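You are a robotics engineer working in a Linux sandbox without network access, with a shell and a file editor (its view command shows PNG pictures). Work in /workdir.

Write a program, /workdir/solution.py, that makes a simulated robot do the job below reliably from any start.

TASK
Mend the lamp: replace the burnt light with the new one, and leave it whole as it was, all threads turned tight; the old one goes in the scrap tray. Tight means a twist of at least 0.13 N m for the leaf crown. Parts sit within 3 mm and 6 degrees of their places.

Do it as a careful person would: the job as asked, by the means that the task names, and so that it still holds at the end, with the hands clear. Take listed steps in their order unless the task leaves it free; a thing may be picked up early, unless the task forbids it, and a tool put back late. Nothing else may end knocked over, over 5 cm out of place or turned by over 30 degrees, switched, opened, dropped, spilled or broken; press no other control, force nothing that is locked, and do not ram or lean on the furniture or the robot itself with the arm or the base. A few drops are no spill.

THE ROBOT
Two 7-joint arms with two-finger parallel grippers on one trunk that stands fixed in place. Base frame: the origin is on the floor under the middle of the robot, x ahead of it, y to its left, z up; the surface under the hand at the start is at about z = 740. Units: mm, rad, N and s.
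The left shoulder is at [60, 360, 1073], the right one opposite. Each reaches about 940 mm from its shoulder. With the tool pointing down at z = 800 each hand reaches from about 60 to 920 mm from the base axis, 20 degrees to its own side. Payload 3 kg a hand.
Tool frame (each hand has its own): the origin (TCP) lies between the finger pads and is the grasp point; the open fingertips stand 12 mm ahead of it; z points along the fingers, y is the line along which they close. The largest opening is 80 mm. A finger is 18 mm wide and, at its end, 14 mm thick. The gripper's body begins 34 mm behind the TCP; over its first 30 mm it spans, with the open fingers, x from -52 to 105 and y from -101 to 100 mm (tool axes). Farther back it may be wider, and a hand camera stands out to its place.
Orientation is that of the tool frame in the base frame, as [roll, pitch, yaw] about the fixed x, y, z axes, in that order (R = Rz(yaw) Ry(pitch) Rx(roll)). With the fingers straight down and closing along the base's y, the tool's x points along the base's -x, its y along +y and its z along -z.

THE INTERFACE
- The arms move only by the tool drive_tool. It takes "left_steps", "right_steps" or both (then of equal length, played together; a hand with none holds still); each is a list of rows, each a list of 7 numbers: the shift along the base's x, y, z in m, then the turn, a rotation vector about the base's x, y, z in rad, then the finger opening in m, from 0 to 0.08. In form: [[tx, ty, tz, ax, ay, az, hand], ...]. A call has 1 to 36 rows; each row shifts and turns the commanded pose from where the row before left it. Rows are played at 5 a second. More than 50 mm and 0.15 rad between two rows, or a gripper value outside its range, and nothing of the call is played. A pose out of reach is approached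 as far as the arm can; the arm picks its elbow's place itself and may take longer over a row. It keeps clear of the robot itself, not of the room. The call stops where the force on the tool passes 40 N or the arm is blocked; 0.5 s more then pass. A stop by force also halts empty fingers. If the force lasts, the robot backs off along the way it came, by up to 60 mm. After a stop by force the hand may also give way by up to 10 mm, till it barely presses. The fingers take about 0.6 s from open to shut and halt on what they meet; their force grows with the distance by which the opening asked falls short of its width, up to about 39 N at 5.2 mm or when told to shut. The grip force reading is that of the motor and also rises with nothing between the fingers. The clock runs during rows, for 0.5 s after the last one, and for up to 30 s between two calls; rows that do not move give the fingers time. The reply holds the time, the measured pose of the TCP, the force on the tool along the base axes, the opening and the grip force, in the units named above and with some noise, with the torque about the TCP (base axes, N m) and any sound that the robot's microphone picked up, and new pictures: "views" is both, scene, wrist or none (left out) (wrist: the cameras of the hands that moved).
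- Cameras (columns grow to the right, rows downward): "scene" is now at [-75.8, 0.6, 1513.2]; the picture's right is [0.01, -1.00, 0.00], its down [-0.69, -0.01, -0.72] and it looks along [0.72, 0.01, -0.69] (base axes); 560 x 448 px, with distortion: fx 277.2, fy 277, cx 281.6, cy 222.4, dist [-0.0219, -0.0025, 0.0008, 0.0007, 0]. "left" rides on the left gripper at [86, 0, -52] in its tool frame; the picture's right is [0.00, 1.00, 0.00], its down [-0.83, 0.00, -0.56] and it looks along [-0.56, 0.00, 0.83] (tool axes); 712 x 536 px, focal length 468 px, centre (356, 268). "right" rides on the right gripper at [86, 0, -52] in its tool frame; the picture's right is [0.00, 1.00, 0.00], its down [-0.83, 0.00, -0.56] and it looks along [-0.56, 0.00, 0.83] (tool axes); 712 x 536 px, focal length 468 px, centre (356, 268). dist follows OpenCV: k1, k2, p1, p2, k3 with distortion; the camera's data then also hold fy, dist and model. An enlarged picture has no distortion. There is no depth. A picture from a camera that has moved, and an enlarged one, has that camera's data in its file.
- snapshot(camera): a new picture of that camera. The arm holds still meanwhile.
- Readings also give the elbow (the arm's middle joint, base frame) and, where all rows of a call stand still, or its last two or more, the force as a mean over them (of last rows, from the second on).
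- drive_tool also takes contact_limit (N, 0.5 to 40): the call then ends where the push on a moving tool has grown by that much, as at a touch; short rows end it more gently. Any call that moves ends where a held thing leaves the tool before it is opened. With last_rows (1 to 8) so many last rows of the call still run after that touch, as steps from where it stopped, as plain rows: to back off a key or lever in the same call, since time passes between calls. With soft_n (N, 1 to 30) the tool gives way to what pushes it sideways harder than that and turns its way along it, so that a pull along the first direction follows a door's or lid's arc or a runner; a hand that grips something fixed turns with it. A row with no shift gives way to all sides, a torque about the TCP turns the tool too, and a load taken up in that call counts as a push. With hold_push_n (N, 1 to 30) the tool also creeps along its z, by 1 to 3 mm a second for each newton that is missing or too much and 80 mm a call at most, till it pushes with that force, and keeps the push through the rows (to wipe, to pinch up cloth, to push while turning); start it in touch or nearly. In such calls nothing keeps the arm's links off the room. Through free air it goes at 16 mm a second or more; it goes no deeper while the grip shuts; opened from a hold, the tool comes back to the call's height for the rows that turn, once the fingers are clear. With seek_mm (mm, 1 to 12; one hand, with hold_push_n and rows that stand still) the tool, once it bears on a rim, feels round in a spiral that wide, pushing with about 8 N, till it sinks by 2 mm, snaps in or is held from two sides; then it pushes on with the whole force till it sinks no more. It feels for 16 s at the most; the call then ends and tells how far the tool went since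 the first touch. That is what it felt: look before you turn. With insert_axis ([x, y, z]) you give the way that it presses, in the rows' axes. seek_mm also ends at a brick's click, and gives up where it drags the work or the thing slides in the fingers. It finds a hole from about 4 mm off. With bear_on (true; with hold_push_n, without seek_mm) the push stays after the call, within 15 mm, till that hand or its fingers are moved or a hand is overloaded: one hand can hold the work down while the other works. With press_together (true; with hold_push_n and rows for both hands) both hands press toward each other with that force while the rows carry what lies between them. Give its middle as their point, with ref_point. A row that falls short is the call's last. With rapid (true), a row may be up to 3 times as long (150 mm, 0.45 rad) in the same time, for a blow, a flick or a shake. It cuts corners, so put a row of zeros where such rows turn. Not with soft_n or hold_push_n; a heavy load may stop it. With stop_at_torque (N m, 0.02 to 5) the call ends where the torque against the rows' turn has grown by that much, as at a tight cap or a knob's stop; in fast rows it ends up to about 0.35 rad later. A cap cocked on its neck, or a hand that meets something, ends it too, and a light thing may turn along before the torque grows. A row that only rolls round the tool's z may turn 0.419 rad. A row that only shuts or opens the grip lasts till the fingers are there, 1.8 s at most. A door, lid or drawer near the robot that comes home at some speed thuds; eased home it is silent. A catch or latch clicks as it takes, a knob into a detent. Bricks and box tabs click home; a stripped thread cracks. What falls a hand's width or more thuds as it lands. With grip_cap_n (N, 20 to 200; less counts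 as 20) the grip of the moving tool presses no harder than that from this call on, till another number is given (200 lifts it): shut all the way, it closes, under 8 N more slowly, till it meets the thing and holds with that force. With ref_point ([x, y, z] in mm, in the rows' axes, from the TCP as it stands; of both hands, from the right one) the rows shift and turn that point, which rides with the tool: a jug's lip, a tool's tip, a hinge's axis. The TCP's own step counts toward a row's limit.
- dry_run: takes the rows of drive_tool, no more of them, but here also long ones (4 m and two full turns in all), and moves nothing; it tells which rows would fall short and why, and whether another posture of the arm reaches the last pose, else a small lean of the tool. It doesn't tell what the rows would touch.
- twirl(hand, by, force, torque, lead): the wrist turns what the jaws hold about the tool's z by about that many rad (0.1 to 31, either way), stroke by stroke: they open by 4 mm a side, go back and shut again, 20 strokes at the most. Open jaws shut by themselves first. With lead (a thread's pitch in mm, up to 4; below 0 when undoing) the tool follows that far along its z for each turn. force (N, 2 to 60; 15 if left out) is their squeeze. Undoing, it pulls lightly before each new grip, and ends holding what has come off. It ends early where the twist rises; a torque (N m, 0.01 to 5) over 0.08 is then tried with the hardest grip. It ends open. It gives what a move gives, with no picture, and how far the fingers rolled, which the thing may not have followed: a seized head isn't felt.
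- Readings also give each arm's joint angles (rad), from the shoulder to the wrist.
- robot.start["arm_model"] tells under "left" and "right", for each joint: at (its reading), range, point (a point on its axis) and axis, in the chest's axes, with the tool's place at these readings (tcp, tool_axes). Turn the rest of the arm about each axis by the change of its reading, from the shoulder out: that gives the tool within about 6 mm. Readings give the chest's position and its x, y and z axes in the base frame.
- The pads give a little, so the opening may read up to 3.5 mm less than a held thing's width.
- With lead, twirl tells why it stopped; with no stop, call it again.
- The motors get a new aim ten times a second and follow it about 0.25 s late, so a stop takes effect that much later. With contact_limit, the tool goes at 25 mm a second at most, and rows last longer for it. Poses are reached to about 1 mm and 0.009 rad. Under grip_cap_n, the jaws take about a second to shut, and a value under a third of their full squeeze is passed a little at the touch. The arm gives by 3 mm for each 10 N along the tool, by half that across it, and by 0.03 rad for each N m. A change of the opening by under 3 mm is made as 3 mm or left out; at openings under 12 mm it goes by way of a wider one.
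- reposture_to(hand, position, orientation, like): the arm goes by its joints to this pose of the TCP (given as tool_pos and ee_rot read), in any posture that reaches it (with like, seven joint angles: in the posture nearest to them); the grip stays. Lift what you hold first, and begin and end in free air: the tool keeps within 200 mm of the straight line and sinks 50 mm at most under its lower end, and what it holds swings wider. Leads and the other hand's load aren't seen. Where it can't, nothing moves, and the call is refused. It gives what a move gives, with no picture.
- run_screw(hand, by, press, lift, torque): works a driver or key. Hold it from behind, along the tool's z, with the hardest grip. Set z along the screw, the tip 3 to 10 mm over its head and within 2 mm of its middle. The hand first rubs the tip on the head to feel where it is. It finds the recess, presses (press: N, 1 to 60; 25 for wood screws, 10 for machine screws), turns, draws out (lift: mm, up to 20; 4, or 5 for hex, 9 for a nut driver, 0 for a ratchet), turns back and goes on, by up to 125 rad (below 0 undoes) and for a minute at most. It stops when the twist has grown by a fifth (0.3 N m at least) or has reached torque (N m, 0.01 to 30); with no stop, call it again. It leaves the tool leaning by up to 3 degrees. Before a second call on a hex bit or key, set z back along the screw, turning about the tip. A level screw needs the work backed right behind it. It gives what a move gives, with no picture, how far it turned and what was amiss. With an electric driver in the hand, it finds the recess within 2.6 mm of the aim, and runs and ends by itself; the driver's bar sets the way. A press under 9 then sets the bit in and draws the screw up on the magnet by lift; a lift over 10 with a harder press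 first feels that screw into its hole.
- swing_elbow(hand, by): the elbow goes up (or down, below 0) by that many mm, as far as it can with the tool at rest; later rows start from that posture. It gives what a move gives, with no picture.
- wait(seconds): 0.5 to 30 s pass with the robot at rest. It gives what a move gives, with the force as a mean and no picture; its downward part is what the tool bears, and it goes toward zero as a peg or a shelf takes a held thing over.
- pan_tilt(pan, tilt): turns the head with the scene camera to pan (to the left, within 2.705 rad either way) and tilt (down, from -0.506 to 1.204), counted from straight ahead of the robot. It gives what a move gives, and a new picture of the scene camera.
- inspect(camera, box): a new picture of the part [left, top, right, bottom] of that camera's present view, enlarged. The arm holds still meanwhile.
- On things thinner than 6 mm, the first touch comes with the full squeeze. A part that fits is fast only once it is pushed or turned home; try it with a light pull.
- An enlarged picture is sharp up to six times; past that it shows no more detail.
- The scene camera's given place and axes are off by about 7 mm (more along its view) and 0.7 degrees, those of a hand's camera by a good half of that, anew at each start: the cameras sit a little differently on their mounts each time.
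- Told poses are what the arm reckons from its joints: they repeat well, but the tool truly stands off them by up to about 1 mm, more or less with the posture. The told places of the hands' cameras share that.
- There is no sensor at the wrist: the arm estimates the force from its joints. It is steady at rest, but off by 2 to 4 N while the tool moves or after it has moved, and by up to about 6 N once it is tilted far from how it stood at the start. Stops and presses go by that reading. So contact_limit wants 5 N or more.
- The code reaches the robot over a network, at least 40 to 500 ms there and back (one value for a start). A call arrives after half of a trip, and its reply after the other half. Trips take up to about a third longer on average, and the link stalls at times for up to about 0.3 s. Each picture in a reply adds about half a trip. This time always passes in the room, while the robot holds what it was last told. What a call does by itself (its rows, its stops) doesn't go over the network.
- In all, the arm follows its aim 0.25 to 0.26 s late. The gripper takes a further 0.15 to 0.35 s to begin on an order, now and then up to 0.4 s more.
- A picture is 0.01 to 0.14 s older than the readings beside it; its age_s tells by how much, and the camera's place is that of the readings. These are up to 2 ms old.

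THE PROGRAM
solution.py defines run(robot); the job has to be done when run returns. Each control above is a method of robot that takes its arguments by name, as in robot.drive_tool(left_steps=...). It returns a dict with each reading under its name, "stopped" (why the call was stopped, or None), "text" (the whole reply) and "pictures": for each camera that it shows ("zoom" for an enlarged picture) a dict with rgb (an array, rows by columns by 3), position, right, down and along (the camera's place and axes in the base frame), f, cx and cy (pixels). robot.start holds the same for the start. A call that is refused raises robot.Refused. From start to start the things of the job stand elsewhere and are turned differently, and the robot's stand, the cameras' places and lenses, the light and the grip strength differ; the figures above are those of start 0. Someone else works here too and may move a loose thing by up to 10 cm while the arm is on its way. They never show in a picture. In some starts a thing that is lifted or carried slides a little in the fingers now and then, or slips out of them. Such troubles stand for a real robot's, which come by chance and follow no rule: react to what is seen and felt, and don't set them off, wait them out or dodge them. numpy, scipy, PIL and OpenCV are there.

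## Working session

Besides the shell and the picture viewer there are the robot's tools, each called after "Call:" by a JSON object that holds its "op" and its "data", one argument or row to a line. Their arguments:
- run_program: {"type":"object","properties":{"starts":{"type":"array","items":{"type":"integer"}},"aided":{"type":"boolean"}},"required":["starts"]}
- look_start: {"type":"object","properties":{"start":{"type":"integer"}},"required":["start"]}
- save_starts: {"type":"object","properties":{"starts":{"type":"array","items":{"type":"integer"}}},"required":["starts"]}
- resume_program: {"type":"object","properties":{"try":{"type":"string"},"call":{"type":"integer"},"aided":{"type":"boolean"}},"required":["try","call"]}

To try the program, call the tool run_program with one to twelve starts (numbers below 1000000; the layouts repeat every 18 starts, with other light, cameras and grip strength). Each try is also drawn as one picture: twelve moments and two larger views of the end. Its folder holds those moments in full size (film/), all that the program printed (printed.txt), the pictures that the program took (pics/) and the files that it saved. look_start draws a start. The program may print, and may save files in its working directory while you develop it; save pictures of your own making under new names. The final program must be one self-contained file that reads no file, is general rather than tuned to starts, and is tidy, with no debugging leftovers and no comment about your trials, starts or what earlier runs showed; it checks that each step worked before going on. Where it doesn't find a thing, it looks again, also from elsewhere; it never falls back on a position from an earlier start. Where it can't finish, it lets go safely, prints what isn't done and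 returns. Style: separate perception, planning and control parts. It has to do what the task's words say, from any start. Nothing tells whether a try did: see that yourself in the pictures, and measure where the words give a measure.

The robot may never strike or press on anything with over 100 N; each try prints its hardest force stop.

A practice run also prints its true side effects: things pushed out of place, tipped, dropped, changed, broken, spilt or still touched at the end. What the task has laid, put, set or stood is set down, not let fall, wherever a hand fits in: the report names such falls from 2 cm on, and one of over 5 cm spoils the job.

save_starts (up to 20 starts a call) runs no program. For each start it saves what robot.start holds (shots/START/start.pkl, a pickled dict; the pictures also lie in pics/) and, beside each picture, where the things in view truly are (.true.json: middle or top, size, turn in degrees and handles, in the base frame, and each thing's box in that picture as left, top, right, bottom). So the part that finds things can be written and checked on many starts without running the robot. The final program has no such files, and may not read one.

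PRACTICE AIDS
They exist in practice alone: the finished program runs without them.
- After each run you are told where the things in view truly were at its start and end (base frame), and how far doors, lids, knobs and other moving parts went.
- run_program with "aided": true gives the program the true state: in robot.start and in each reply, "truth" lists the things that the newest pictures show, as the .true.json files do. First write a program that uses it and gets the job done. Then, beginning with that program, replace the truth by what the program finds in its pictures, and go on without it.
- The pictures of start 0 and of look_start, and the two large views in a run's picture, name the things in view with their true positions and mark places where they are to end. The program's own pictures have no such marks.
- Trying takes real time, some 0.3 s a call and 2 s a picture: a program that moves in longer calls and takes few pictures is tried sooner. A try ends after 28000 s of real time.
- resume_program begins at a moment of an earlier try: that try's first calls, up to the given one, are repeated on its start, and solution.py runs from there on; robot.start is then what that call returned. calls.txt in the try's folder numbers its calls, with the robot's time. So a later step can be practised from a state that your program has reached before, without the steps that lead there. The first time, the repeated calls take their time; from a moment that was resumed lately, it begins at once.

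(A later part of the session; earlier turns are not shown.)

```bash
cd /workdir && for d in runs/00[6-9]*; do f=$d/log.txt; [ -f $f ] || f=$d/printed.txt; echo $d $(grep -c pop $f) $(grep -A1 '^pair' $f | tr -d '\n' | cut -c1-260); done; sed -n '/^pair/,$p' runs/009_start5/log.txt | cut -c1-200 | head -75
```

```text
runs/006_start2 0
runs/007_start3 0
runs/008_start0 1
runs/008_start11 1
runs/008_start6 1
runs/008_start7 1
runs/009_start0 0 pair (1.0, array([7.35087599e+02, 2.12998721e+02, 7.85000000e+02, 4.68318531e+00, 7.20000000e-01]), array([687.08565594, 179.38602225, 782. , -4.74159265,
runs/009_start1 0 pair (1.0, array([6.37212181e+02, 1.20263895e+01, 7.85000000e+02, 3.88318531e+00, 7.20000000e-01]), array([5.79656632e+02, 2.30426829e+01, 7.82000000e+02, 7.41592654e-01,
runs/009_start10 0 pair (1.0, array([7.85237363e+02, 1.62990595e+02, 7.85000000e+02, 4.63318531e+00, 7.20000000e-01]), array([735.61547522, 131.81900086, 782. , -4.79159265,
runs/009_start11 0 pair (1.0, array([7.85087599e+02, 1.29987208e+01, 7.85000000e+02, 4.68318531e+00, 7.20000000e-01]), array([737.08565594, -20.61397775, 782. , -4.74159265,
runs/009_start2 0 pair (1.0, array([6.87212181e+02, 1.12026390e+02, 7.85000000e+02, 3.88318531e+00, 7.20000000e-01]), array([6.29656632e+02, 1.23042683e+02, 7.82000000e+02, 7.41592654e-01,
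runs/009_start3 0 pair (1.0, array([7.85087599e+02, 1.29987208e+01, 7.85000000e+02, 4.68318531e+00, 7.20000000e-01]), array([737.08565594, -20.61397775, 782. , -4.74159265,
runs/009_start4 0 pair (1.0, array([7.85237363e+02, 1.62990595e+02, 7.85000000e+02, 4.63318531e+00, 7.20000000e-01]), array([735.61547522, 131.81900086, 782. , -4.79159265,
runs/009_start5 0 pair (1.0, array([7.35534738e+02, 1.12951958e+02, 7.85000000e+02, 4.53318531e+00, 7.20000000e-01]), array([775.54346572, 70.13488508, 782. , -4.89159265,
runs/009_start6 1 pair (1.0, array([6.37212181e+02, 1.62026390e+02, 7.85000000e+02, 3.88318531e+00, 7.20000000e-01]), array([6.43150171e+02, 1.03727674e+02, 7.82000000e+02, 7.41592654e-01,
runs/009_start7 0 pair (1.0, array([6.85969869e+02, 1.28389003e+01, 7.85000000e+02, 4.38318531e+00, 7.20000000e-01]), array([719.13083798, -35.47621245, 782. , -5.04159265,
runs/009_start8 1 pair (1.0, array([6.37212181e+02, 1.62026390e+02, 7.85000000e+02, 3.88318531e+00, 7.20000000e-01]), array([6.43150171e+02, 1.03727674e+02, 7.82000000e+02, 7.41592654e-01,
runs/009_start9 0 pair (1.0, array([7.35534738e+02, 1.12951958e+02, 7.85000000e+02, 4.53318531e+00, 7.20000000e-01]), array([775.54346572, 70.13488508, 782. , -4.89159265,
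pair (1.0, array([7.35534738e+02, 1.12951958e+02, 7.85000000e+02, 4.53318531e+00,
       7.20000000e-01]), array([775.54346572,  70.13488508, 782.        ,  -4.89159265,
         0.8       ]), np.float64(85.4690622812949), np.float64(33.73130062878033), np.float64(0.6445554285937751), np.float64(0.23561953349011855), 0, -1)
150.4 l go [755.8, 262.5, 930.2, 2.151, 0.682] F [-1.0, -2.7, -0.3] M [0.2, 0.03, -0.27] gap 50.2 0.1 ['left hand out of reach, approached as far as the arm can: row 22 (row 22: the arm is stretched; 
151.2 l go [754.7, 262.7, 930.2, 2.16, 0.681] F [-0.6, -3.1, -1.0] M [0.46, 0.26, -0.28] gap 50.2 0.1 ['left hand out of reach, approached as far as the arm can: row 1 (row 1: the arm is stretched; sh
152.5 l go [753.4, 261.1, 928.5, 2.169, 0.681] F [-0.4, -2.2, -0.8] M [0.31, 0.23, -0.22] gap 50.2 0.1 ['left hand out of reach, approached as far as the arm can: row 1 (row 1: the arm is stretched; s
153.3 l go [752.3, 260.8, 927.9, 2.177, 0.682] F [-0.7, -3.0, 0.3] M [0.23, 0.13, -0.23] gap 50.2 0.1 ['left hand out of reach, approached as far as the arm can: row 1 (row 1: the arm is stretched; sh
154.4 l settle [748.2, 239.2, 906.5, 2.174, 0.675] F [-1.2, -2.8, -1.7] M [0.23, 0.06, -0.34] gap 50.2 0.2 ['left hand out of reach, approached as far as the arm can: row 1 (row 1: the arm is stretche
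155.2 l settle [746.0, 230.7, 897.8, 2.175, 0.674] F [-0.7, -2.3, -0.5] M [0.17, 0.26, -0.21] gap 50.2 0.0 ['left hand out of reach, approached as far as the arm can: row 1 (row 1: the arm is stretche
156.0 l settle [744.1, 222.5, 891.1, 2.174, 0.674] F [-0.9, -2.0, -0.5] M [0.13, 0.09, -0.23] gap 50.2 0.1 ['left hand out of reach, approached as far as the arm can: row 1 (row 1: the arm is stretche
156.8 l settle [742.1, 215.6, 882.5, 2.174, 0.672] F [-0.7, -2.1, 0.1] M [0.25, 0.06, -0.14] gap 50.2 0.1 ['left hand out of reach, approached as far as the arm can: row 1 (row 1: the arm is stretched
164.0 r go [750.2, -30.4, 964.7, -4.89, 0.803] F [0.4, 1.2, 0.0] M [-0.1, 0.12, 0.06] gap 80.0 0.0 ['right hand out of reach, approached as far as the arm can: row 28 (row 28: the arm would meet the o
165.6 r go [749.9, -29.4, 962.8, -4.891, 0.803] F [0.6, 0.9, 0.7] M [-0.27, 0.24, 0.16] gap 80.0 0.1 ['right hand out of reach, approached as far as the arm can: row 1 (row 1: the arm would meet the o
168.5 r shift [750.0, -29.0, 948.5, -4.89, 0.803] F [0.1, 1.5, -0.3] M [-0.12, 0.02, 0.1] gap 80.0 0.2 
169.3 r bear [749.9, -28.0, 947.5, -4.89, 0.803] F [0.0, 1.4, 1.0] M [-0.2, 0.09, 0.11] gap 80.0 0.0 ['right_still pressing with: 25', "right hand out of reach, approached as far as the arm can: row 1
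170.3 l grip [742.0, 215.8, 882.6, 2.173, 0.672] F [-1.0, -2.1, 0.3] M [0.05, 0.09, -0.21] gap 10.2 0.1 ['right_still pressing with: 25', 'stops so far: 1', 'stopped in row 1 (left hand): the arm was 
   T marble lamp foot [735.0, 110.0, 800.0] -90.0 0 [740.0, 859.0]
   T burnt light [735.0, 110.0, 776.0] -90.0 0 [768.0, 783.0]
171.1 l pull [742.1, 216.0, 882.4, 2.173, 0.672] F [-1.1, -1.6, 0.6] M [-0.01, 0.07, -0.2] gap 0.0 22.5 ['right_still pressing with: 25', 'stops so far: 2', 'stopped in row 1 (right hand): the arm was
     holder [752.4, -19.5, 938.8] [1.3, -0.8, 1.6]
172.3 l pull [742.1, 216.1, 883.4, 2.173, 0.672] F [-1.0, -1.9, 0.7] M [-0.05, 0.14, -0.29] gap 0.0 22.2 ['right_still pressing with: 25', 'stops so far: 2']
     holder [752.4, -18.7, 938.1] [1.3, -2.1, 1.2]
173.6 l pull [742.0, 216.1, 884.8, 2.173, 0.672] F [-1.3, -1.7, 0.6] M [0.0, 0.1, -0.34] gap 0.0 23.2 ['right_still pressing with: 25', 'stops so far: 2']
     holder [752.3, -18.3, 937.9] [1.6, -1.3, -0.4]
174.8 l pull [741.9, 216.3, 885.6, 2.173, 0.672] F [-1.5, -1.7, 0.6] M [0.05, 0.08, -0.39] gap 0.0 22.4 ['right_still pressing with: 25', 'stops so far: 2']
     holder [752.3, -18.3, 938.5] [2.0, -0.8, 1.2]
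176.0 l pull [742.0, 216.1, 886.5, 2.173, 0.672] F [-1.6, -1.6, 0.9] M [0.0, 0.04, -0.4] gap 0.0 22.4 ['right_still pressing with: 25', 'stops so far: 2']
     holder [752.2, -18.2, 937.9] [1.9, -0.6, 0.5]
177.2 l pull [741.9, 216.2, 887.6, 2.173, 0.672] F [-2.0, -1.6, 0.6] M [0.03, 0.11, -0.42] gap 0.0 23.3 ['right_still pressing with: 25', 'stops so far: 2']
     holder [752.2, -18.2, 938.3] [2.0, -1.0, 1.4]
178.4 l pull [741.8, 216.3, 888.6, 2.173, 0.672] F [-1.9, -1.5, 0.3] M [0.03, 0.08, -0.49] gap 0.0 22.5 ['right_still pressing with: 25', 'stops so far: 2']
     holder [752.2, -18.2, 938.1] [1.9, -0.7, 1.0]
179.6 l pull [742.0, 216.4, 889.7, 2.173, 0.672] F [-1.8, -1.1, -0.2] M [0.03, 0.1, -0.46] gap 0.0 23.1 ['right_still pressing with: 25', 'stops so far: 2']
     holder [752.3, -18.0, 938.3] [1.8, -0.6, 1.2]
180.9 l pull [742.0, 216.3, 890.7, 2.173, 0.672] F [-1.4, -1.4, 0.1] M [0.0, 0.02, -0.42] gap 0.0 22.5 ['right_still pressing with: 25', 'stops so far: 2']
     holder [752.3, -18.1, 938.2] [2.1, -0.3, 1.1]
182.1 l pull [742.0, 216.3, 891.8, 2.173, 0.672] F [-1.2, -1.5, -0.1] M [0.06, -0.01, -0.47] gap 0.0 22.3 ['right_still pressing with: 25', 'stops so far: 2']
     holder [752.3, -18.0, 938.2] [2.1, -0.2, 0.9]
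183.3 l pull [742.2, 216.3, 892.6, 2.173, 0.672] F [-1.1, -1.4, -0.2] M [0.02, -0.03, -0.46] gap 0.0 22.7 ['right_still pressing with: 25', 'stops so far: 2']
     holder [752.2, -18.0, 938.2] [1.9, -0.1, 1.0]
184.5 l pull [741.9, 216.3, 893.2, 2.172, 0.672] F [-0.7, -1.4, 0.2] M [-0.02, 0.06, -0.43] gap 0.0 22.2 ['right_still pressing with: 25', 'stops so far: 2']
     holder [752.2, -17.9, 938.1] [1.5, 0.6, 0.4]
   T marble lamp foot [735.0, 110.0, 800.0] -90.0 0 [740.0, 859.0]
   T burnt light [735.0, 110.0, 776.0] -90.0 0 [768.0, 783.0]
186.1 l shift [740.7, 216.0, 908.1, 2.172, 0.672] F [-0.8, -2.1, 0.7] M [0.28, 0.06, -0.4] gap 0.0 22.6 ['right_still pressing with: 25', 'stops so far: 2']
190.6 r go [761.2, -7.9, 831.3, -4.891, 0.805] F [0.3, 2.0, 0.5] M [-0.12, 0.05, 0.17] gap 80.0 0.0 ['stops so far: 2']
192.6 r go [760.5, -16.9, 943.3, -4.891, 0.796] F [0.8, 0.6, -0.1] M [-0.11, 0.1, -0.01] gap 80.0 0.0 ['right hand out of reach, approached as far as the arm can: row 3 (row 3: the arm would meet the 
193.4 l shift [741.4, 216.3, 908.6, 2.174, 0.672] F [-0.2, -1.7, -0.5] M [0.17, 0.14, -0.15] gap 0.0 22.5 ['left hand out of reach, approached as far as the arm can: row 1 (row 1: the arm would meet t
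   T marble lamp foot [735.0, 111.0, 800.0] -90.0 0 [740.0, 859.0]
   T burnt light [735.0, 111.0, 776.0] -90.0 0 [768.0, 783.0]
195.1 l go [739.9, 182.5, 918.4, 1.791, 0.672] F [0.2, -2.2, -1.5] M [0.13, 0.31, -0.2] gap 0.0 22.6 ['left hand out of reach, approached as far as the arm can: row 4 (row 4: the arm would meet the ot
   T scrap tray [725.0, -140.0, 751.0] -90.0 0 [740.0, 762.0]
196.1 l go [739.9, 182.5, 918.4, 1.792, 0.672] F [0.2, -2.2, -1.5] M [0.14, 0.31, -0.21] gap 0.0 23.1 ['left hand out of reach, approached as far as the arm can: row 1 (row 1: the arm would meet the o
   T burnt light [735.0, 111.0, 776.0] -90.0 0 [768.0, 783.0]
197.1 l settle [739.9, 182.5, 918.4, 1.792, 0.672] F [0.2, -2.1, -1.5] M [0.13, 0.31, -0.2] gap 0.0 22.6 ['left hand out of reach, approached as far as the arm can: row 1 (row 1: the arm would meet th
197.9 l settle [739.9, 182.5, 918.4, 1.792, 0.672] F [0.3, -2.0, -1.4] M [0.12, 0.31, -0.21] gap 0.0 23.4 ['left hand out of reach, approached as far as the arm can: row 1 (row 1: the arm would meet t
198.7 l settle [739.9, 182.5, 918.4, 1.792, 0.672] F [0.3, -2.1, -1.6] M [0.14, 0.31, -0.2] gap 0.0 22.4 ['left hand out of reach, approached as far as the arm can: row 1 (row 1: the arm would meet th
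199.6 l settle [739.9, 182.5, 918.4, 1.792, 0.672] F [0.3, -2.1, -1.5] M [0.13, 0.31, -0.2] gap 0.0 22.7 ['left hand out of reach, approached as far as the arm can: row 1 (row 1: the arm would meet th
202.0 l touch [739.9, 182.3, 917.3, 1.792, 0.672] F [0.2, -2.4, -1.1] M [0.17, 0.28, -0.15] gap 0.0 21.9 ['stops so far: 2']
203.4 l grip [739.9, 182.3, 917.3, 1.792, 0.672] F [0.2, -2.4, -1.0] M [0.16, 0.27, -0.16] gap 43.9 0.1 ['stops so far: 2']
204.4 l shift [739.5, 182.7, 967.1, 1.791, 0.67] F [-0.4, -2.6, -1.0] M [0.05, 0.36, -0.12] gap 43.9 0.1 ['stops so far: 2']
   T burnt light [735.0, 111.0, 776.0] -90.0 0 [768.0, 783.0]
206.2 l go [741.8, 139.1, 959.8, 1.334, 0.668] F [1.0, -1.6, 0.4] M [-0.02, 0.47, 0.02] gap 51.9 0.1 ['left hand out of reach, approached as far as the arm can: row 5 (row 5: the arm would meet the ot
   T new light [754.0, -18.0, 748.0] 24.0 0 [740.0, 755.0]
207.2 l go [741.9, 139.2, 959.7, 1.335, 0.667] F [1.0, -1.6, 0.4] M [-0.02, 0.48, 0.02] gap 51.9 0.1 ['left hand out of reach, approached as far as the arm can: row 1 (row 1: the arm would meet the ot
208.1 l go [741.9, 139.2, 959.7, 1.335, 0.667] F [1.1, -1.6, 0.4] M [-0.02, 0.5, 0.01] gap 51.9 0.0 ['left hand out of reach, approached as far as the arm can: row 1 (row 1: the arm would meet the oth
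208.9 l settle [741.9, 139.2, 959.7, 1.335, 0.667] F [1.1, -1.6, 0.4] M [-0.03, 0.49, 0.03] gap 51.9 0.1 ['left hand out of reach, approached as far as the arm can: row 1 (row 1: the arm would meet th
209.7 l settle [741.9, 139.2, 959.7, 1.335, 0.667] F [1.1, -1.4, 0.4] M [-0.03, 0.49, 0.02] gap 51.9 0.0 ['left hand out of reach, approached as far as the arm can: row 1 (row 1: the arm would meet th
210.5 l settle [741.9, 139.2, 959.7, 1.335, 0.667] F [1.1, -1.6, 0.4] M [-0.02, 0.49, 0.03] gap 51.9 0.2 ['left hand out of reach, approached as far as the arm can: row 1 (row 1: the arm would meet th
211.3 l settle [741.9, 139.2, 959.7, 1.335, 0.667] F [1.1, -1.6, 0.4] M [-0.01, 0.49, 0.03] gap 51.9 0.1 ['left hand out of reach, approached as far as the arm can: row 1 (row 1: the arm would meet th
213.0 l grip [741.9, 139.2, 959.7, 1.335, 0.667] F [1.1, -1.6, 0.4] M [-0.02, 0.49, 0.02] gap 0.0 20.4 ['stops so far: 2']
   T new light [754.0, -18.0, 748.0] 24.0 0 [740.0, 755.0]
215.2 l shift [742.0, 139.1, 1009.6, 1.335, 0.667] F [-0.6, -1.6, -0.4] M [-0.06, 0.17, -0.22] gap 0.0 20.3 ['stops so far: 2']
   T new light [754.0, -18.0, 748.0] 24.0 0 [740.0, 755.0]
217.3 l go [722.9, 267.6, 1087.3, 1.334, 0.665] F [-1.2, -1.3, -0.4] M [-0.09, 0.11, -0.14] gap 0.0 20.6 ['stops so far: 2']
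```

```bash
cd /workdir && sed -n '/^pair/,$p' runs/009_start8/log.txt | cut -c1-250 | head -85; grep -n -B12 -A22 "def pull_light" dev/a1.py | head -70; grep -B14 -A3 pop runs/008_start11/log.txt runs/008_start11/printed.txt 2>/dev/null| cut -c1-240
```

```text
pair (1.0, array([6.37212181e+02, 1.62026390e+02, 7.85000000e+02, 3.88318531e+00,
       7.20000000e-01]), array([6.43150171e+02, 1.03727674e+02, 7.82000000e+02, 7.41592654e-01,
       8.00000000e-01]), np.float64(105.17836767687083), np.float64(144.46102678458317), np.float64(1.1599610855378621), np.float64(0.34348309906755126), 0, -1)
160.4 l go [636.0, 161.2, 879.6, 3.881, 0.723] F [-0.1, -0.6, 2.1] M [0.19, -0.24, 0.2] gap 50.3 0.0 
165.0 l go [637.8, 160.9, 784.4, 3.881, 0.715] F [-1.1, -0.9, 1.5] M [0.12, -0.25, 0.12] gap 50.3 0.1 
165.8 l settle [637.8, 162.2, 784.5, 3.88, 0.714] F [-0.7, -1.5, 1.8] M [0.19, -0.27, 0.09] gap 50.3 0.0 
166.6 l settle [637.0, 162.2, 785.9, 3.882, 0.714] F [-0.1, -0.8, 1.2] M [0.14, -0.16, 0.19] gap 50.3 0.0 
174.9 r go [502.8, -193.6, 1020.4, 0.741, 0.801] F [1.7, -1.3, -0.4] M [0.23, 0.02, 0.01] gap 80.1 0.0 
178.5 r go [576.1, 42.6, 842.6, 0.742, 0.801] F [-0.7, 0.8, 0.1] M [0.11, -0.22, -0.24] gap 80.1 0.0 
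181.3 r go [643.0, 103.9, 789.4, 0.744, 0.804] F [-0.2, -1.5, 0.7] M [0.26, -0.06, 0.03] gap 80.1 0.1 
183.9 r shift [643.8, 104.4, 782.6, 0.744, 0.804] F [0.5, -0.6, 1.0] M [0.29, 0.1, 0.04] gap 80.1 0.0 ["stopped in row 8 (right hand): the force on the tool changed by as much as was asked; the commanded pose now lies on the row's lin"]
186.1 r bear [646.3, 109.8, 781.7, 0.769, 0.813] F [-11.5, -14.0, 16.4] M [0.84, 0.41, 0.81] gap 80.1 0.1 ['right_still pressing with: 25']
188.0 l grip [636.5, 161.8, 786.1, 3.882, 0.712] F [0.7, -1.8, 1.8] M [0.13, -0.17, 0.13] gap 26.2 33.9 ['right_still pressing with: 25']
   T marble lamp foot [636.0, 161.0, 800.0] -90.0 0 [740.0, 859.0]
   T burnt light [636.0, 161.0, 776.0] -90.0 0 [768.0, 784.0]
189.3 l pull [636.5, 161.8, 786.1, 3.883, 0.714] F [-1.7, 0.7, 1.0] M [0.12, -0.18, 0.18] gap 26.2 33.7 ['right_still pressing with: 25']
     holder [646.3, 109.9, 781.6] [-11.7, -14.2, 16.5]
190.5 l pull [636.5, 161.8, 786.1, 3.884, 0.714] F [-1.2, 1.8, -3.0] M [0.08, -0.18, 0.2] gap 26.2 33.9 ['right_still pressing with: 25']
     holder [646.3, 109.9, 781.6] [-11.8, -14.3, 16.6]
191.7 l pull [636.5, 161.8, 786.1, 3.884, 0.714] F [-0.3, 2.2, -6.3] M [0.06, -0.18, 0.21] gap 26.2 33.9 ['right_still pressing with: 25']
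     holder [646.3, 109.8, 781.6] [-11.8, -14.4, 16.8]
192.9 l pull [637.2, 162.2, 790.8, 3.881, 0.71] F [-2.6, 2.0, -5.0] M [0.06, -0.3, 0.0] gap 26.2 34.3 ['right_still pressing with: 25', 'heard: pop']
     holder [646.6, 110.4, 781.5] [-11.9, -12.9, 18.2]
   T marble lamp foot [636.0, 161.0, 800.0] -90.0 0 [740.0, 859.0]
   T burnt light [637.0, 161.0, 781.0] -91.0 0 [773.0, 788.0]
194.4 l shift [637.3, 161.7, 801.4, 3.881, 0.714] F [-1.5, -0.5, 2.2] M [0.14, -0.3, -0.03] gap 26.2 34.8 ['stops so far: 1, the hardest at 40 N', 'stopped in row 3 (right hand): the force on the tool passed its limit at 40 N (the readings are from a
196.4 r go [577.7, 44.2, 841.0, 0.738, 0.801] F [1.4, -0.7, -0.8] M [0.2, -0.04, -0.03] gap 80.1 0.1 ['stops so far: 1, the hardest at 40 N']
200.8 r go [432.0, -429.5, 1080.6, 0.741, 0.801] F [0.7, -1.3, 0.1] M [0.18, -0.06, -0.05] gap 80.1 0.1 ['stops so far: 1, the hardest at 40 N']
203.5 l shift [637.2, 161.7, 886.7, 3.882, 0.712] F [-0.7, -1.1, 0.0] M [0.32, -0.11, -0.06] gap 26.2 33.8 ['stops so far: 1, the hardest at 40 N']
   T marble lamp foot [636.0, 161.0, 800.0] -90.0 0 [740.0, 859.0]
   T burnt light [637.0, 161.0, 876.0] -91.0 0 [868.0, 884.0]
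211.2 l go [600.1, -65.7, 887.3, -0.671, 0.714] F [-0.4, 1.4, 0.5] M [0.15, 0.09, 0.04] gap 26.0 33.8 ['stops so far: 1, the hardest at 40 N']
   T scrap tray [598.0, -68.0, 751.0] 178.0 0 [740.0, 762.0]
212.8 l go [599.8, -66.4, 771.9, -0.671, 0.714] F [-1.1, 1.0, 2.2] M [0.1, 0.15, -0.04] gap 26.0 33.8 ['stops so far: 1, the hardest at 40 N']
   T burnt light [600.0, -68.0, 758.0] 7.0 1 [750.0, 766.0]
215.0 l touch [599.7, -66.4, 764.9, -0.671, 0.712] F [0.5, 0.6, 3.9] M [0.18, 0.45, 0.07] gap 26.0 33.8 ['stops so far: 1, the hardest at 40 N', "stopped in row 7 (left hand): the force on the tool changed by as much as was asked; the commanded pose 
216.2 l grip [599.7, -66.4, 764.9, -0.671, 0.712] F [0.5, 0.6, 3.6] M [0.19, 0.45, 0.07] gap 44.0 0.0 ['stops so far: 1, the hardest at 40 N']
217.2 l shift [599.8, -66.1, 815.2, -0.669, 0.71] F [-0.4, 1.2, 0.2] M [0.13, -0.07, -0.13] gap 44.0 0.1 ['stops so far: 1, the hardest at 40 N']
   T burnt light [600.0, -68.0, 752.0] 7.0 0 [744.0, 759.0]
219.7 l go [672.3, 40.8, 807.3, -0.338, 0.644] F [1.9, 1.5, 3.9] M [0.15, 0.49, -0.02] gap 52.0 0.0 ['stops so far: 1, the hardest at 40 N']
   T new light [675.0, 40.0, 748.0] -130.0 0 [740.0, 755.0]
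222.7 l go [671.6, 41.0, 755.8, -0.337, 0.636] F [1.6, 1.3, 3.4] M [0.06, 0.48, -0.06] gap 52.0 0.0 ['stops so far: 1, the hardest at 40 N']
223.5 l settle [672.5, 41.1, 756.9, -0.337, 0.636] F [0.6, 1.1, 2.3] M [0.12, 0.35, -0.21] gap 52.0 0.1 ['stops so far: 1, the hardest at 40 N']
225.3 l grip [672.5, 41.0, 756.9, -0.337, 0.636] F [0.6, 1.0, 2.3] M [0.11, 0.37, -0.19] gap 26.4 33.5 ['stops so far: 1, the hardest at 40 N']
   T new light [675.0, 39.0, 748.0] -130.0 0 [740.0, 755.0]
227.5 l shift [672.5, 40.7, 806.7, -0.337, 0.634] F [0.0, 0.8, 1.1] M [0.15, 0.0, -0.05] gap 26.4 34.3 ['stops so far: 1, the hardest at 40 N']
   T new light [675.0, 39.0, 797.0] -130.0 0 [790.0, 805.0]
229.6 l go [632.6, 161.1, 885.5, -0.338, 0.633] F [-0.1, -0.2, 2.3] M [0.2, 0.19, -0.04] gap 26.4 33.9 ['stops so far: 1, the hardest at 40 N']
   T new light [635.0, 160.0, 876.0] -130.0 1 [868.0, 884.0]
231.9 l enter [632.7, 161.2, 875.7, -0.339, 0.634] F [0.6, 0.3, 1.9] M [0.18, 0.16, -0.1] gap 26.4 33.7 ['stops so far: 1, the hardest at 40 N', "stopped in row 8 (left hand): the force on the tool changed by as much as was asked; the commanded pose 
239.0 l seat [632.8, 161.3, 786.2, -0.339, 0.634] F [0.2, 1.3, 4.8] M [0.04, 0.15, -0.09] gap 26.4 34.2 ['stops so far: 1, the hardest at 40 N', "stopped in row 32 (left hand): the force on the tool changed by as much as was asked; the commanded pose
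   T new light [635.0, 160.0, 777.0] -129.0 0 [769.0, 785.0]
240.3 l push [632.8, 161.3, 786.1, -0.337, 0.634] F [0.3, 1.2, 6.8] M [0.04, 0.15, -0.09] gap 26.4 34.2 ['stops so far: 1, the hardest at 40 N']
241.5 l push [632.9, 161.3, 786.1, -0.337, 0.635] F [0.1, 1.4, 8.8] M [0.04, 0.16, -0.09] gap 26.4 33.6 ['stops so far: 1, the hardest at 40 N']
242.7 l push [633.0, 161.3, 786.0, -0.337, 0.637] F [-0.3, 1.7, 10.7] M [0.04, 0.16, -0.09] gap 26.4 34.0 ['stops so far: 1, the hardest at 40 N']
243.9 l push [632.8, 161.3, 786.0, -0.337, 0.644] F [0.4, 1.7, 11.9] M [0.0, 0.17, -0.04] gap 26.4 34.1 ['stops so far: 1, the hardest at 40 N']
245.1 l push [633.1, 161.3, 785.9, -0.337, 0.644] F [-1.2, 2.2, 13.7] M [0.01, 0.18, -0.04] gap 26.4 33.7 ['stops so far: 1, the hardest at 40 N']
246.3 l push [633.0, 161.3, 785.8, -0.335, 0.646] F [-0.5, 2.1, 15.5] M [0.0, 0.15, -0.04] gap 26.4 34.2 ['stops so far: 1, the hardest at 40 N']
247.5 l push [632.7, 161.6, 785.2, -0.337, 0.646] F [-0.9, 3.5, 15.5] M [-0.04, 0.14, -0.21] gap 26.4 33.6 ['heard: snap', 'stops so far: 1, the hardest at 40 N']
248.7 l push [632.8, 161.6, 785.2, -0.34, 0.646] F [-3.9, 5.1, 18.4] M [0.02, 0.12, -0.31] gap 26.2 33.8 ['stops so far: 1, the hardest at 40 N']
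249.8 l push [632.8, 161.6, 785.2, -0.342, 0.646] F [-4.2, 5.2, 20.1] M [0.06, 0.1, -0.35] gap 26.2 33.7 ['stops so far: 1, the hardest at 40 N']
   T new light [635.0, 160.0, 776.0] -129.0 0 [768.0, 784.0]
250.8 l go [632.8, 161.5, 785.2, -0.341, 0.639] F [-1.7, 5.3, 20.2] M [0.09, 0.11, -0.41] gap 26.2 33.6 ['stops so far: 1, the hardest at 40 N']
252.4 l grip [633.9, 161.7, 785.1, -0.342, 0.639] F [-0.9, 1.2, 3.0] M [-0.1, 0.27, -0.16] gap 44.2 0.1 ['stops so far: 1, the hardest at 40 N']
254.4 l go [632.0, 160.7, 872.8, -0.327, 0.629] F [-0.2, 0.3, 0.4] M [0.32, 0.09, -0.21] gap 44.2 0.0 ['stops so far: 1, the hardest at 40 N']
   T new light [635.0, 160.0, 776.0] -129.0 0 [768.0, 783.0]
257.6 l go [677.8, 473.2, 849.0, -0.335, 0.639] F [0.8, 1.5, 3.4] M [0.15, 0.39, -0.12] gap 58.1 0.1 ['stops so far: 1, the hardest at 40 N']
   T frosted diffuser [682.0, 473.0, 770.0] -95.0 0 [740.0, 801.0]
MOVED frosted diffuser
259.4 l go [678.6, 473.9, 848.8, -0.336, 0.639] F [0.9, 0.0, 3.1] M [0.26, 0.17, -0.03] gap 58.1 0.0 ['stops so far: 1, the hardest at 40 N']
   T frosted diffuser [682.0, 473.0, 770.0] -95.0 0 [740.0, 801.0]
262.1 l go [680.3, 473.7, 798.3, -0.334, 0.637] F [-0.3, 1.0, 2.6] M [0.14, 0.23, -0.22] gap 58.1 0.0 ['stops so far: 1, the hardest at 40 N']
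262.9 l settle [679.2, 474.5, 798.8, -0.334, 0.637] F [0.0, 0.2, 1.8] M [0.21, 0.12, -0.01] gap 58.1 0.1 ['stops so far: 1, the hardest at 40 N']
263.7 l settle [679.2, 473.5, 799.5, -0.334, 0.637] F [-0.1, 0.7, 1.2] M [0.24, 0.11, -0.11] gap 58.1 0.0 ['stops so far: 1, the hardest at 40 N']
265.1 l grip [679.4, 473.4, 799.6, -0.336, 0.637] F [0.7, 1.3, 1.1] M [0.13, 0.21, -0.16] gap 33.3 33.8 ['stops so far: 1, the hardest at 40 N']
   T frosted diffuser [681.0, 473.0, 771.0] -95.0 0 [740.0, 801.0]
267.2 l shift [679.5, 473.5, 849.4, -0.334, 0.639] F [0.4, 0.5, 1.1] M [0.15, 0.04, -0.04] gap 33.3 33.9 ['stops so far: 1, the hardest at 40 N']
   T frosted diffuser [681.0, 473.0, 820.0] -95.0 0 [789.0, 851.0]
270.2 l go [632.4, 161.0, 926.6, -0.336, 0.642] F [0.4, 1.8, 2.5] M [0.03, 0.26, -0.16] gap 33.2 33.6 ['stops so far: 1, the hardest at 40 N']
271.0 l settle [632.4, 161.2, 927.5, -0.334, 0.642] F [0.3, 1.7, 1.6] M [-0.05, 0.08, -0.24] gap 33.2 34.1 ['stops so far: 1, the hardest at 40 N']
271.8 l settle [632.4, 160.0, 927.4, -0.336, 0.642] F [0.1, 2.8, 1.2] M [-0.22, 0.12, -0.33] gap 33.2 34.4 ['stops so far: 1, the hardest at 40 N']
   T frosted diffuser [634.0, 159.0, 895.0] -96.0 1 [864.0, 925.0]
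274.3 l enter [632.1, 159.5, 910.1, -0.336, 0.642] F [0.5, 1.3, 2.1] M [-0.02, 0.0, -0.04] gap 33.2 33.8 ['stops so far: 1, the hardest at 40 N']
278.5 l seat [632.0, 160.1, 865.0, -0.335, 0.646] F [-0.4, 0.7, 4.6] M [0.17, 0.32, 0.04] gap 33.2 34.0 ['stops so far: 1, the hardest at 40 N', "stopped in row 18 (left hand): the force on the tool changed by as much as was asked; the commanded pose
   T frosted diffuser [633.0, 159.0, 832.0] -96.0 0 [801.0, 862.0]
runs/008_start11/printed.txt-193.7 l shift [862.9, 316.8, 848.2, -0.448, 0.639] F [-0.6, -1.0, 0.3] M [0.21, 0.02, 0.1] gap 49.7 0.0 
runs/008_start11/printed.txt-   T frosted diffuser [867.0, 316.0, 770.0] -89.0 0 [740.0, 801.0]
runs/008_start11/printed.txt-197.6 l go [782.4, 11.0, 880.5, -0.448, 0.64] F [-0.2, -0.2, 1.9] M [0.17, 0.3, 0.06] gap 52.8 0.0 
runs/008_start11/printed.txt-   T burnt light [786.0, 10.0, 776.0] -90.0 0 [768.0, 783.0]
runs/008_start11/printed.txt-203.1 l go [782.5, 11.3, 784.1, -0.449, 0.64] F [0.1, -1.4, 2.2] M [0.33, 0.21, 0.1] gap 52.8 0.0 
runs/008_start11/printed.txt-205.3 l grip [782.5, 11.2, 784.4, -0.449, 0.64] F [-0.1, -1.7, 2.3] M [0.35, 0.19, 0.12] gap 26.6 40.9 
runs/008_start11/printed.txt-   T burnt light [786.0, 10.0, 776.0] -90.0 0 [768.0, 784.0]
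runs/008_start11/printed.txt-209.4 l shift [782.6, 11.4, 885.1, -0.448, 0.637] F [-0.8, -1.2, -8.8] M [0.16, 0.07, 0.1] gap 26.6 41.0 
runs/008_start11/printed.txt-   T burnt light [785.0, 10.0, 877.0] -90.0 0 [870.0, 885.0]
runs/008_start11/printed.txt-212.2 l go [798.3, -122.1, 888.3, -0.582, 0.644] F [0.3, -1.4, -8.6] M [0.16, 0.16, 0.01] gap 26.6 40.9 
runs/008_start11/printed.txt-   T scrap tray [807.0, -127.0, 751.0] -109.0 0 [740.0, 762.0]
runs/008_start11/printed.txt-214.5 l go [804.9, -124.6, 805.0, -0.58, 0.677] F [-8.3, 1.1, 39.3] M [0.39, 0.02, 0.1] gap 26.6 41.4 
runs/008_start11/printed.txt-   T burnt light [808.0, -126.0, 798.0] -98.0 0 [790.0, 805.0]
runs/008_start11/printed.txt-216.2 l settle [806.4, -124.6, 805.8, -0.577, 0.682] F [0.3, -2.5, -3.8] M [0.28, 0.14, 0.14] gap 26.6 41.1 ['stops so far: 1, the hardest at 59 N', 'stopped in row 1 (left hand): the force on the tool passed it
runs/008_start11/printed.txt:217.2 l settle [805.6, -124.6, 804.8, -0.575, 0.716] F [3.3, -4.2, 35.9] M [0.24, -0.01, 0.26] gap 26.6 41.3 ['heard: pop', 'stops so far: 1, the hardest at 59 N']
runs/008_start11/printed.txt-218.4 l settle [805.3, -124.0, 806.0, -0.575, 0.717] F [-2.9, -0.2, 3.7] M [0.09, -0.09, 0.09] gap 26.6 41.1 ['stops so far: 2, the hardest at 63 N', 'stopped in row 1 (left hand): the force on the tool passed i
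runs/008_start11/printed.txt-220.0 l settle [805.1, -123.9, 805.9, -0.573, 0.745] F [-1.8, -0.3, 2.6] M [0.02, 0.06, 0.06] gap 26.6 40.8 ['stops so far: 3, the hardest at 63 N', 'stopped in row 1 (left hand): the force on the tool passed it
runs/008_start11/printed.txt-221.6 l touch [804.9, -123.6, 806.9, -0.571, 0.745] F [-0.4, -2.1, -0.3] M [0.08, 0.02, 0.14] gap 26.6 40.9 ['stops so far: 3, the hardest at 63 N', "stopped in row 4 (left hand): the force on the tool changed b
```

```bash
cd /workdir && head -30 runs/009_start3/log.txt | cut -c1-250; grep -h twirl runs/008*/printed.txt runs/009*/log.txt | cut -c1-260; grep -h -B2 -A3 "left the tool" runs/00*/log.txt runs/00*/printed.txt | cut -c1-330 | head -20; grep -A12 "T brass collar.*\[740" runs/009_start4/log.txt | head -14 | cut -c1-220
```

```text
2.4 r go [430.2, -429.4, 1080.6, -3.142, -0.0] F [2.2, -0.9, -1.3] M [0.17, 0.25, -0.11] gap 80.0 0.0 
4.1 l go [704.0, 49.0, 1000.1, 2.691, -0.0] F [0.0, 1.0, 0.4] M [-0.2, 0.04, 0.02] gap 80.0 0.1 
5.6 l  [704.2, 49.2, 1000.5, 1.113, 0.0] F [-0.2, -0.5, 0.3] M [0.04, -0.09, -0.01] gap 80.0 0.1 
7.1 l  [703.8, 48.4, 1000.9, -0.457, -0.003] F [0.2, 0.1, 0.1] M [0.01, 0.08, -0.07] gap 80.0 0.0 
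8.7 l go [704.1, 158.7, 979.6, -0.445, 0.644] F [-0.1, -1.1, 1.7] M [0.18, 0.03, 0.03] gap 80.0 0.1 
10.4 l go [724.9, -59.1, 979.6, -0.442, 0.638] F [-0.1, 1.1, 2.9] M [0.06, 0.22, -0.15] gap 80.0 0.1 
12.1 l go [781.8, 6.0, 961.0, -0.646, 0.023] F [-0.6, -0.6, 0.1] M [0.04, 0.11, 0.0] gap 49.9 0.0 ['left hand out of reach, approached as far as the arm can: row 5 (row 5: the arm is stretched; short by 4.0 mm and 0.017 rad)']
14.8 l go [784.3, 10.7, 866.0, -0.648, 0.004] F [-0.4, -0.2, 0.8] M [0.03, -0.12, 0.1] gap 49.9 0.0 
15.5 l settle [785.5, 9.8, 866.3, -0.648, 0.006] F [-0.5, -0.4, 1.1] M [0.09, 0.0, -0.06] gap 49.9 0.2 
16.3 l settle [785.3, 9.6, 866.1, -0.648, 0.006] F [-0.5, -0.4, 1.4] M [0.09, 0.01, -0.05] gap 49.9 0.1 
19.9 l stroke [785.2, 10.5, 865.9, 4.156, 0.002] F [-2.2, 1.8, -1.8] M [0.06, -0.06, -0.17] gap 26.4 38.3 
23.9 l back [784.5, 10.4, 867.0, -0.656, 0.002] F [-0.1, -1.1, 1.3] M [0.13, 0.01, -0.05] gap 40.3 0.0 
27.5 l stroke [785.0, 11.4, 867.7, 4.157, 0.003] F [-3.1, 2.9, 0.9] M [0.07, -0.08, -0.1] gap 26.1 38.9 
31.6 l back [784.6, 10.0, 868.7, -0.653, 0.001] F [-1.2, -1.2, -0.2] M [0.15, -0.06, -0.17] gap 40.0 0.0 
35.1 l stroke [784.9, 9.5, 869.2, 4.156, 0.004] F [1.3, -2.4, 1.1] M [0.17, 0.03, -0.06] gap 26.4 38.6 
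38.9 l back [784.9, 10.1, 869.7, -0.649, 0.002] F [-1.6, -0.2, 0.8] M [0.08, -0.14, 0.06] gap 40.3 0.0 
42.5 l stroke [785.3, 10.7, 869.8, 4.155, 0.001] F [-2.6, 3.0, 0.7] M [0.01, -0.12, -0.13] gap 26.7 39.2 
46.4 l back [785.6, 10.6, 870.9, -0.655, 0.004] F [-1.4, -0.2, -0.2] M [0.1, -0.21, -0.09] gap 39.7 0.0 
50.0 l stroke [785.1, 10.1, 871.7, 4.152, 0.003] F [0.4, -0.8, -0.6] M [0.1, -0.08, -0.08] gap 26.7 38.8 
53.7 l back [785.5, 10.0, 872.1, -0.651, 0.004] F [-0.7, -0.3, 0.9] M [0.07, -0.09, -0.04] gap 39.7 0.2 
57.2 l stroke [784.9, 10.0, 872.3, 4.154, 0.0] F [-1.0, -0.2, 0.1] M [0.07, -0.07, -0.01] gap 26.7 39.0 
60.8 l back [784.9, 9.8, 873.9, -0.655, 0.002] F [0.5, -0.9, 0.2] M [0.1, 0.09, -0.07] gap 39.7 0.0 
   T leaf crown [785.0, 10.0, 875.0] 123.0 0 [853.0, 898.0]
71.0 l twirl [784.6, 9.9, 879.1, 4.41, -0.005] F [0.2, -0.5, -0.3] M [0.06, -0.04, -0.05] gap 26.4 26.8 ['fingers rolled: -5.061', 'strokes: 2', 'stopped: it has come off its thread and is still held']
72.3 l grip [784.6, 9.9, 879.6, 4.41, -0.005] F [0.1, -0.7, -0.5] M [0.14, -0.05, -0.03] gap 26.4 38.9 
   T leaf crown [785.0, 9.0, 882.0] 54.0 2 [859.0, 905.0]
73.6 l shift [784.7, 9.8, 894.7, 4.41, -0.005] F [0.0, -0.5, 0.5] M [0.04, 0.0, -0.15] gap 26.4 39.3 
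77.4 l go [658.5, 138.5, 771.1, 2.698, 0.0] F [0.0, 0.7, 0.8] M [0.03, 0.05, -0.03] gap 26.4 38.9 
   T leaf crown [659.0, 138.0, 773.0] -44.0 2 [750.0, 796.0]
78.3 l settle [658.4, 138.9, 770.5, 2.698, 0.002] F [0.2, 0.6, 0.3] M [0.07, 0.03, -0.04] gap 26.4 39.0 
74.4 l twirl [734.6, 211.0, 878.7, 4.993, 0.002] F [0.1, -1.1, -0.9] M [0.21, -0.05, -0.01] gap 27.1 27.3 ['fingers rolled: -5.411', 'strokes: 2', 'stopped: it has come off its thread and is still held']
366.2 l twirl [735.0, 211.2, 860.7, 4.48, -0.003] F [0.2, -0.3, -0.6] M [0.14, 0.1, 0.03] gap 0.0 12.6 ['stops so far: 5, the hardest at 48 N', 'fingers rolled: 0.0', 'strokes: 0', 'stopped: the jaws are shut, and hold nothing']
85.7 l twirl [784.9, 9.0, 878.6, 4.41, -0.0] F [0.2, -0.5, -1.0] M [-0.01, 0.11, -0.02] gap 26.2 23.3 ['fingers rolled: -5.061', 'strokes: 2', 'stopped: it has come off its thread and is still held']
439.6 l twirl [784.7, 9.7, 862.6, 4.246, -0.007] F [0.2, -1.0, 0.0] M [0.2, 0.15, -0.03] gap 0.0 7.9 ['stops so far: 4, the hardest at 63 N', 'fingers rolled: 0.0', 'strokes: 0', 'stopped: the jaws are shut, and hold nothing']
81.3 l twirl [635.5, 160.5, 878.4, 4.873, 0.0] F [0.0, -0.5, -0.7] M [0.09, -0.04, -0.08] gap 27.0 31.3 ['fingers rolled: -5.411', 'strokes: 2', 'stopped: it has come off its thread and is still held']
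465.0 l twirl [634.5, 159.8, 863.5, -1.088, -0.005] F [-0.9, -0.2, -0.4] M [0.05, -0.1, -0.04] gap 41.2 0.1 ['stops so far: 4, the hardest at 58 N', 'fingers rolled: 17.977', 'strokes: 7']
71.8 l twirl [684.4, 10.3, 879.3, 4.691, 0.0] F [1.3, 0.0, -0.4] M [0.0, 0.36, -0.07] gap 26.3 28.0 ['fingers rolled: -5.411', 'strokes: 2', 'stopped: it has come off its thread and is still held']
361.7 l twirl [684.8, 10.2, 860.7, 4.192, -0.002] F [1.8, 0.2, 0.5] M [0.09, 0.32, 0.0] gap 0.0 3.5 ['stops so far: 5, the hardest at 52 N', 'fingers rolled: 0.0', 'strokes: 0', 'stopped: the jaws are shut, and hold nothing']
69.0 l twirl [735.3, 210.5, 878.7, 4.997, -0.002] F [-0.8, -0.5, -0.9] M [0.17, -0.05, -0.03] gap 26.9 27.2 ['fingers rolled: -5.411', 'strokes: 2', 'stopped: it has come off its thread and is still held']
395.3 l twirl [734.4, 210.2, 863.5, 3.035, 0.0] F [-0.5, -0.8, 0.3] M [0.21, 0.04, 0.15] gap 41.8 0.0 ['stops so far: 1', 'fingers rolled: 1.117', 'strokes: 3', 'stopped: the twist at the wrist rose to the torque asked for']
112.7 l twirl [634.4, 9.9, 879.9, 4.676, -0.0] F [0.7, -1.2, -0.6] M [0.18, 0.03, -0.1] gap 27.0 28.5 ['fingers rolled: -11.711', 'strokes: 6', 'stopped: it has come off its thread and is still held']
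73.4 l twirl [784.7, 159.5, 878.3, 4.937, 0.005] F [-1.0, -0.5, -0.2] M [0.36, 0.06, 0.05] gap 26.8 29.0 ['fingers rolled: -5.411', 'strokes: 2', 'stopped: it has come off its thread and is still held']
439.5 l twirl [785.2, 159.9, 861.8, 2.402, 0.001] F [-0.5, -2.2, 0.0] M [0.61, 0.1, 0.1] gap 40.6 0.0 ['stops so far: 7, the hardest at 49 N', 'fingers rolled: 3.56', 'strokes: 4', 'stopped: the twist at the wrist rose to the torque asked for']
78.2 l twirl [785.4, 10.0, 879.0, 4.41, -0.003] F [-1.3, -0.6, -1.9] M [0.22, -0.14, -0.06] gap 26.6 24.5 ['fingers rolled: -5.061', 'strokes: 2', 'stopped: it has come off its thread and is still held']
518.6 l twirl [784.8, 11.3, 863.5, 1.783, 0.005] F [0.8, -0.9, 1.3] M [0.03, 0.13, 0.03] gap 41.6 0.1 ['fingers rolled: 11.292', 'strokes: 6', 'stopped: the twist at the wrist rose to the torque asked for']
76.9 l twirl [684.8, 110.7, 878.6, 4.831, 0.007] F [0.3, -0.8, -2.5] M [0.05, 0.16, 0.08] gap 26.7 25.1 ['fingers rolled: -5.411', 'strokes: 2', 'stopped: it has come off its thread and is still held']
431.6 l twirl [685.0, 109.9, 863.6, 2.822, 0.005] F [0.7, -0.9, -0.7] M [-0.09, 0.02, 0.0] gap 40.6 0.0 ['stops so far: 1', 'fingers rolled: 1.1', 'strokes: 3', 'stopped: the twist at the wrist rose to the torque asked for']
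71.0 l twirl [784.6, 9.9, 879.1, 4.41, -0.005] F [0.2, -0.5, -0.3] M [0.06, -0.04, -0.05] gap 26.4 26.8 ['fingers rolled: -5.061', 'strokes: 2', 'stopped: it has come off its thread and is still held']
382.6 l twirl [785.0, 10.8, 863.7, 2.808, -0.002] F [0.2, -0.6, -0.2] M [-0.01, 0.1, -0.09] gap 40.6 0.1 ['stops so far: 1, the hardest at 40 N', 'fingers rolled: 1.117', 'strokes: 3', 'stopped: the twist at the wrist rose to the torque asked for']
76.6 l twirl [784.6, 159.7, 878.1, 4.939, -0.002] F [-0.1, 0.2, -1.5] M [-0.03, 0.0, -0.12] gap 27.2 30.9 ['fingers rolled: -5.411', 'strokes: 2', 'stopped: it has come off its thread and is still held']
70.4 l twirl [734.2, 109.4, 877.6, 4.857, 0.004] F [0.3, -0.1, -0.7] M [-0.13, 0.05, -0.23] gap 26.9 28.8 ['fingers rolled: -5.411', 'strokes: 2', 'stopped: it has come off its thread and is still held']
407.2 l twirl [735.0, 110.4, 871.3, -0.798, -0.005] F [-0.5, -1.1, 0.2] M [-0.09, 0.04, -0.12] gap 41.9 0.0 ['stops so far: 2', 'fingers rolled: 16.406', 'strokes: 6']
79.1 l twirl [635.2, 159.9, 878.8, 4.873, 0.002] F [-0.9, -1.3, -0.8] M [0.15, -0.15, -0.01] gap 27.0 32.1 ['fingers rolled: -5.411', 'strokes: 2', 'stopped: it has come off its thread and is still held']
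478.1 l twirl [634.7, 159.8, 864.4, 0.641, 0.004] F [-0.3, 1.0, -0.1] M [-0.04, 0.06, -0.01] gap 41.2 0.0 ['stops so far: 3, the hardest at 70 N', 'fingers rolled: 6.999', 'strokes: 5', 'stopped: the twist at the wrist rose to the torque asked for']
70.0 l twirl [684.1, 10.0, 878.9, 4.705, 0.0] F [1.0, 1.6, -0.1] M [-0.17, 0.29, -0.09] gap 26.5 27.8 ['fingers rolled: -5.411', 'strokes: 2', 'stopped: it has come off its thread and is still held']
360.3 l twirl [690.4, 9.7, 883.3, 2.115, 0.002] F [0.7, -0.1, -0.3] M [0.08, 0.19, -0.08] gap 0.0 0.0 ['heard: thud, thud, thud, thud', 'stops so far: 5, the hardest at 47 N', 'fingers rolled: 0.524', 'strokes: 1', 'stopped: the grip shut on nothing']
73.2 l twirl [634.9, 159.1, 879.2, 4.881, -0.002] F [0.8, 0.3, 0.7] M [0.01, -0.08, -0.01] gap 27.0 30.1 ['fingers rolled: -5.411', 'strokes: 2', 'stopped: it has come off its thread and is still held']
431.3 l twirl [634.7, 160.1, 868.2, 0.649, -0.003] F [1.6, -0.8, 3.3] M [0.28, 0.2, -0.18] gap 41.0 0.0 ['stops so far: 1, the hardest at 40 N', 'fingers rolled: 9.617', 'strokes: 5', 'stopped: the twist at the wrist rose to the torque asked for']
74.4 l twirl [734.6, 108.8, 878.2, 4.85, -0.002] F [0.1, -1.0, -1.0] M [0.09, -0.05, -0.01] gap 26.7 28.8 ['fingers rolled: -5.411', 'strokes: 2', 'stopped: it has come off its thread and is still held']
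429.3 l twirl [735.2, 110.3, 863.7, 2.951, 0.002] F [-1.2, -1.2, 0.6] M [0.0, -0.18, 0.18] gap 40.4 0.1 ['stops so far: 2, the hardest at 43 N', 'fingers rolled: 1.1', 'strokes: 3', 'stopped: the twist at the wrist rose to the torque asked for']
134.9 l shift [732.0, 111.3, 928.1, -0.356, 0.639] F [1.7, 0.4, -1.1] M [-0.16, 0.17, -0.06] gap 33.4 28.7 
   T frosted diffuser [735.0, 110.0, 900.0] -98.0 0 [869.0, 930.0]
138.1 l go [784.5, 421.8, 807.9, -0.356, 0.641] F [0.8, -0.5, -0.9] M [-0.52, 0.2, -0.04] gap 0.0 20.7 ['stopped in row 11 (left hand): the held thing left the tool; the commanded pose is now the measured one']
   T frosted diffuser [804.0, 387.0, 757.0] -154.0 90 [734.0, 781.0]
139.1 l settle [784.3, 422.8, 808.2, -0.355, 0.639] F [0.6, -0.8, -1.4] M [-0.46, 0.0, -0.09] gap 0.0 20.8 
139.9 l settle [783.5, 422.6, 808.8, -0.355, 0.639] F [0.5, -0.7, -1.8] M [-0.47, 0.0, -0.04] gap 0.0 21.1 
   T brass collar [709.0, 378.0, 747.0] -92.0 0 [740.0, 754.0]
120.8 l go [783.3, 160.8, 880.7, -0.268, 0.648] F [-0.2, 1.6, -0.5] M [-0.2, -0.11, 0.04] gap 77.6 0.1 
   T citrine shade [787.0, 159.0, 804.0] -90.0 0 [768.0, 840.0]
124.1 l go [783.1, 160.8, 825.3, -0.268, 0.635] F [-0.4, 1.6, -0.3] M [-0.09, -0.13, 0.09] gap 77.6 0.1 
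126.8 l grip [783.2, 160.7, 825.5, -0.269, 0.635] F [-0.3, 1.4, -0.7] M [-0.05, -0.14, 0.1] gap 54.0 38.1 
   T citrine shade [787.0, 160.0, 804.0] -90.0 0 [768.0, 840.0]
130.6 l shift [782.3, 160.9, 926.9, -0.267, 0.635] F [0.9, 1.7, -4.4] M [-0.04, -0.28, -0.2] gap 54.0 38.1 
   T citrine shade [786.0, 160.0, 905.0] -90.0 0 [869.0, 941.0]
133.4 l go [818.2, 326.7, 809.1, -0.277, 0.642] F [0.4, 2.3, -2.3] M [-0.14, -0.12, -0.02] gap 54.0 38.1 ['stops so far: 1, the hardest at 65 N', 'stopped in row 7 (left hand): the force on the tool passed its limit at 6
   T citrine shade [817.0, 326.0, 785.0] -90.0 25 [739.0, 831.0]
134.8 l settle [819.5, 327.4, 809.0, -0.275, 0.642] F [-0.9, 1.2, -1.4] M [-0.17, -0.05, 0.11] gap 54.0 37.8 ['stops so far: 1, the hardest at 65 N']
135.7 l settle [818.6, 327.6, 808.2, -0.272, 0.639] F [0.5, 1.9, -0.1] M [-0.33, 0.08, 0.25] gap 54.0 38.7 ['stops so far: 1, the hardest at 65 N']
137.4 l touch [817.6, 326.6, 807.8, -0.273, 0.637] F [0.1, 1.1, -1.3] M [0.05, 0.03, -0.01] gap 54.0 37.8 ['stops so far: 1, the hardest at 65 N', "stopped in row 4 (left hand): the force on the tool changed by as much a
```

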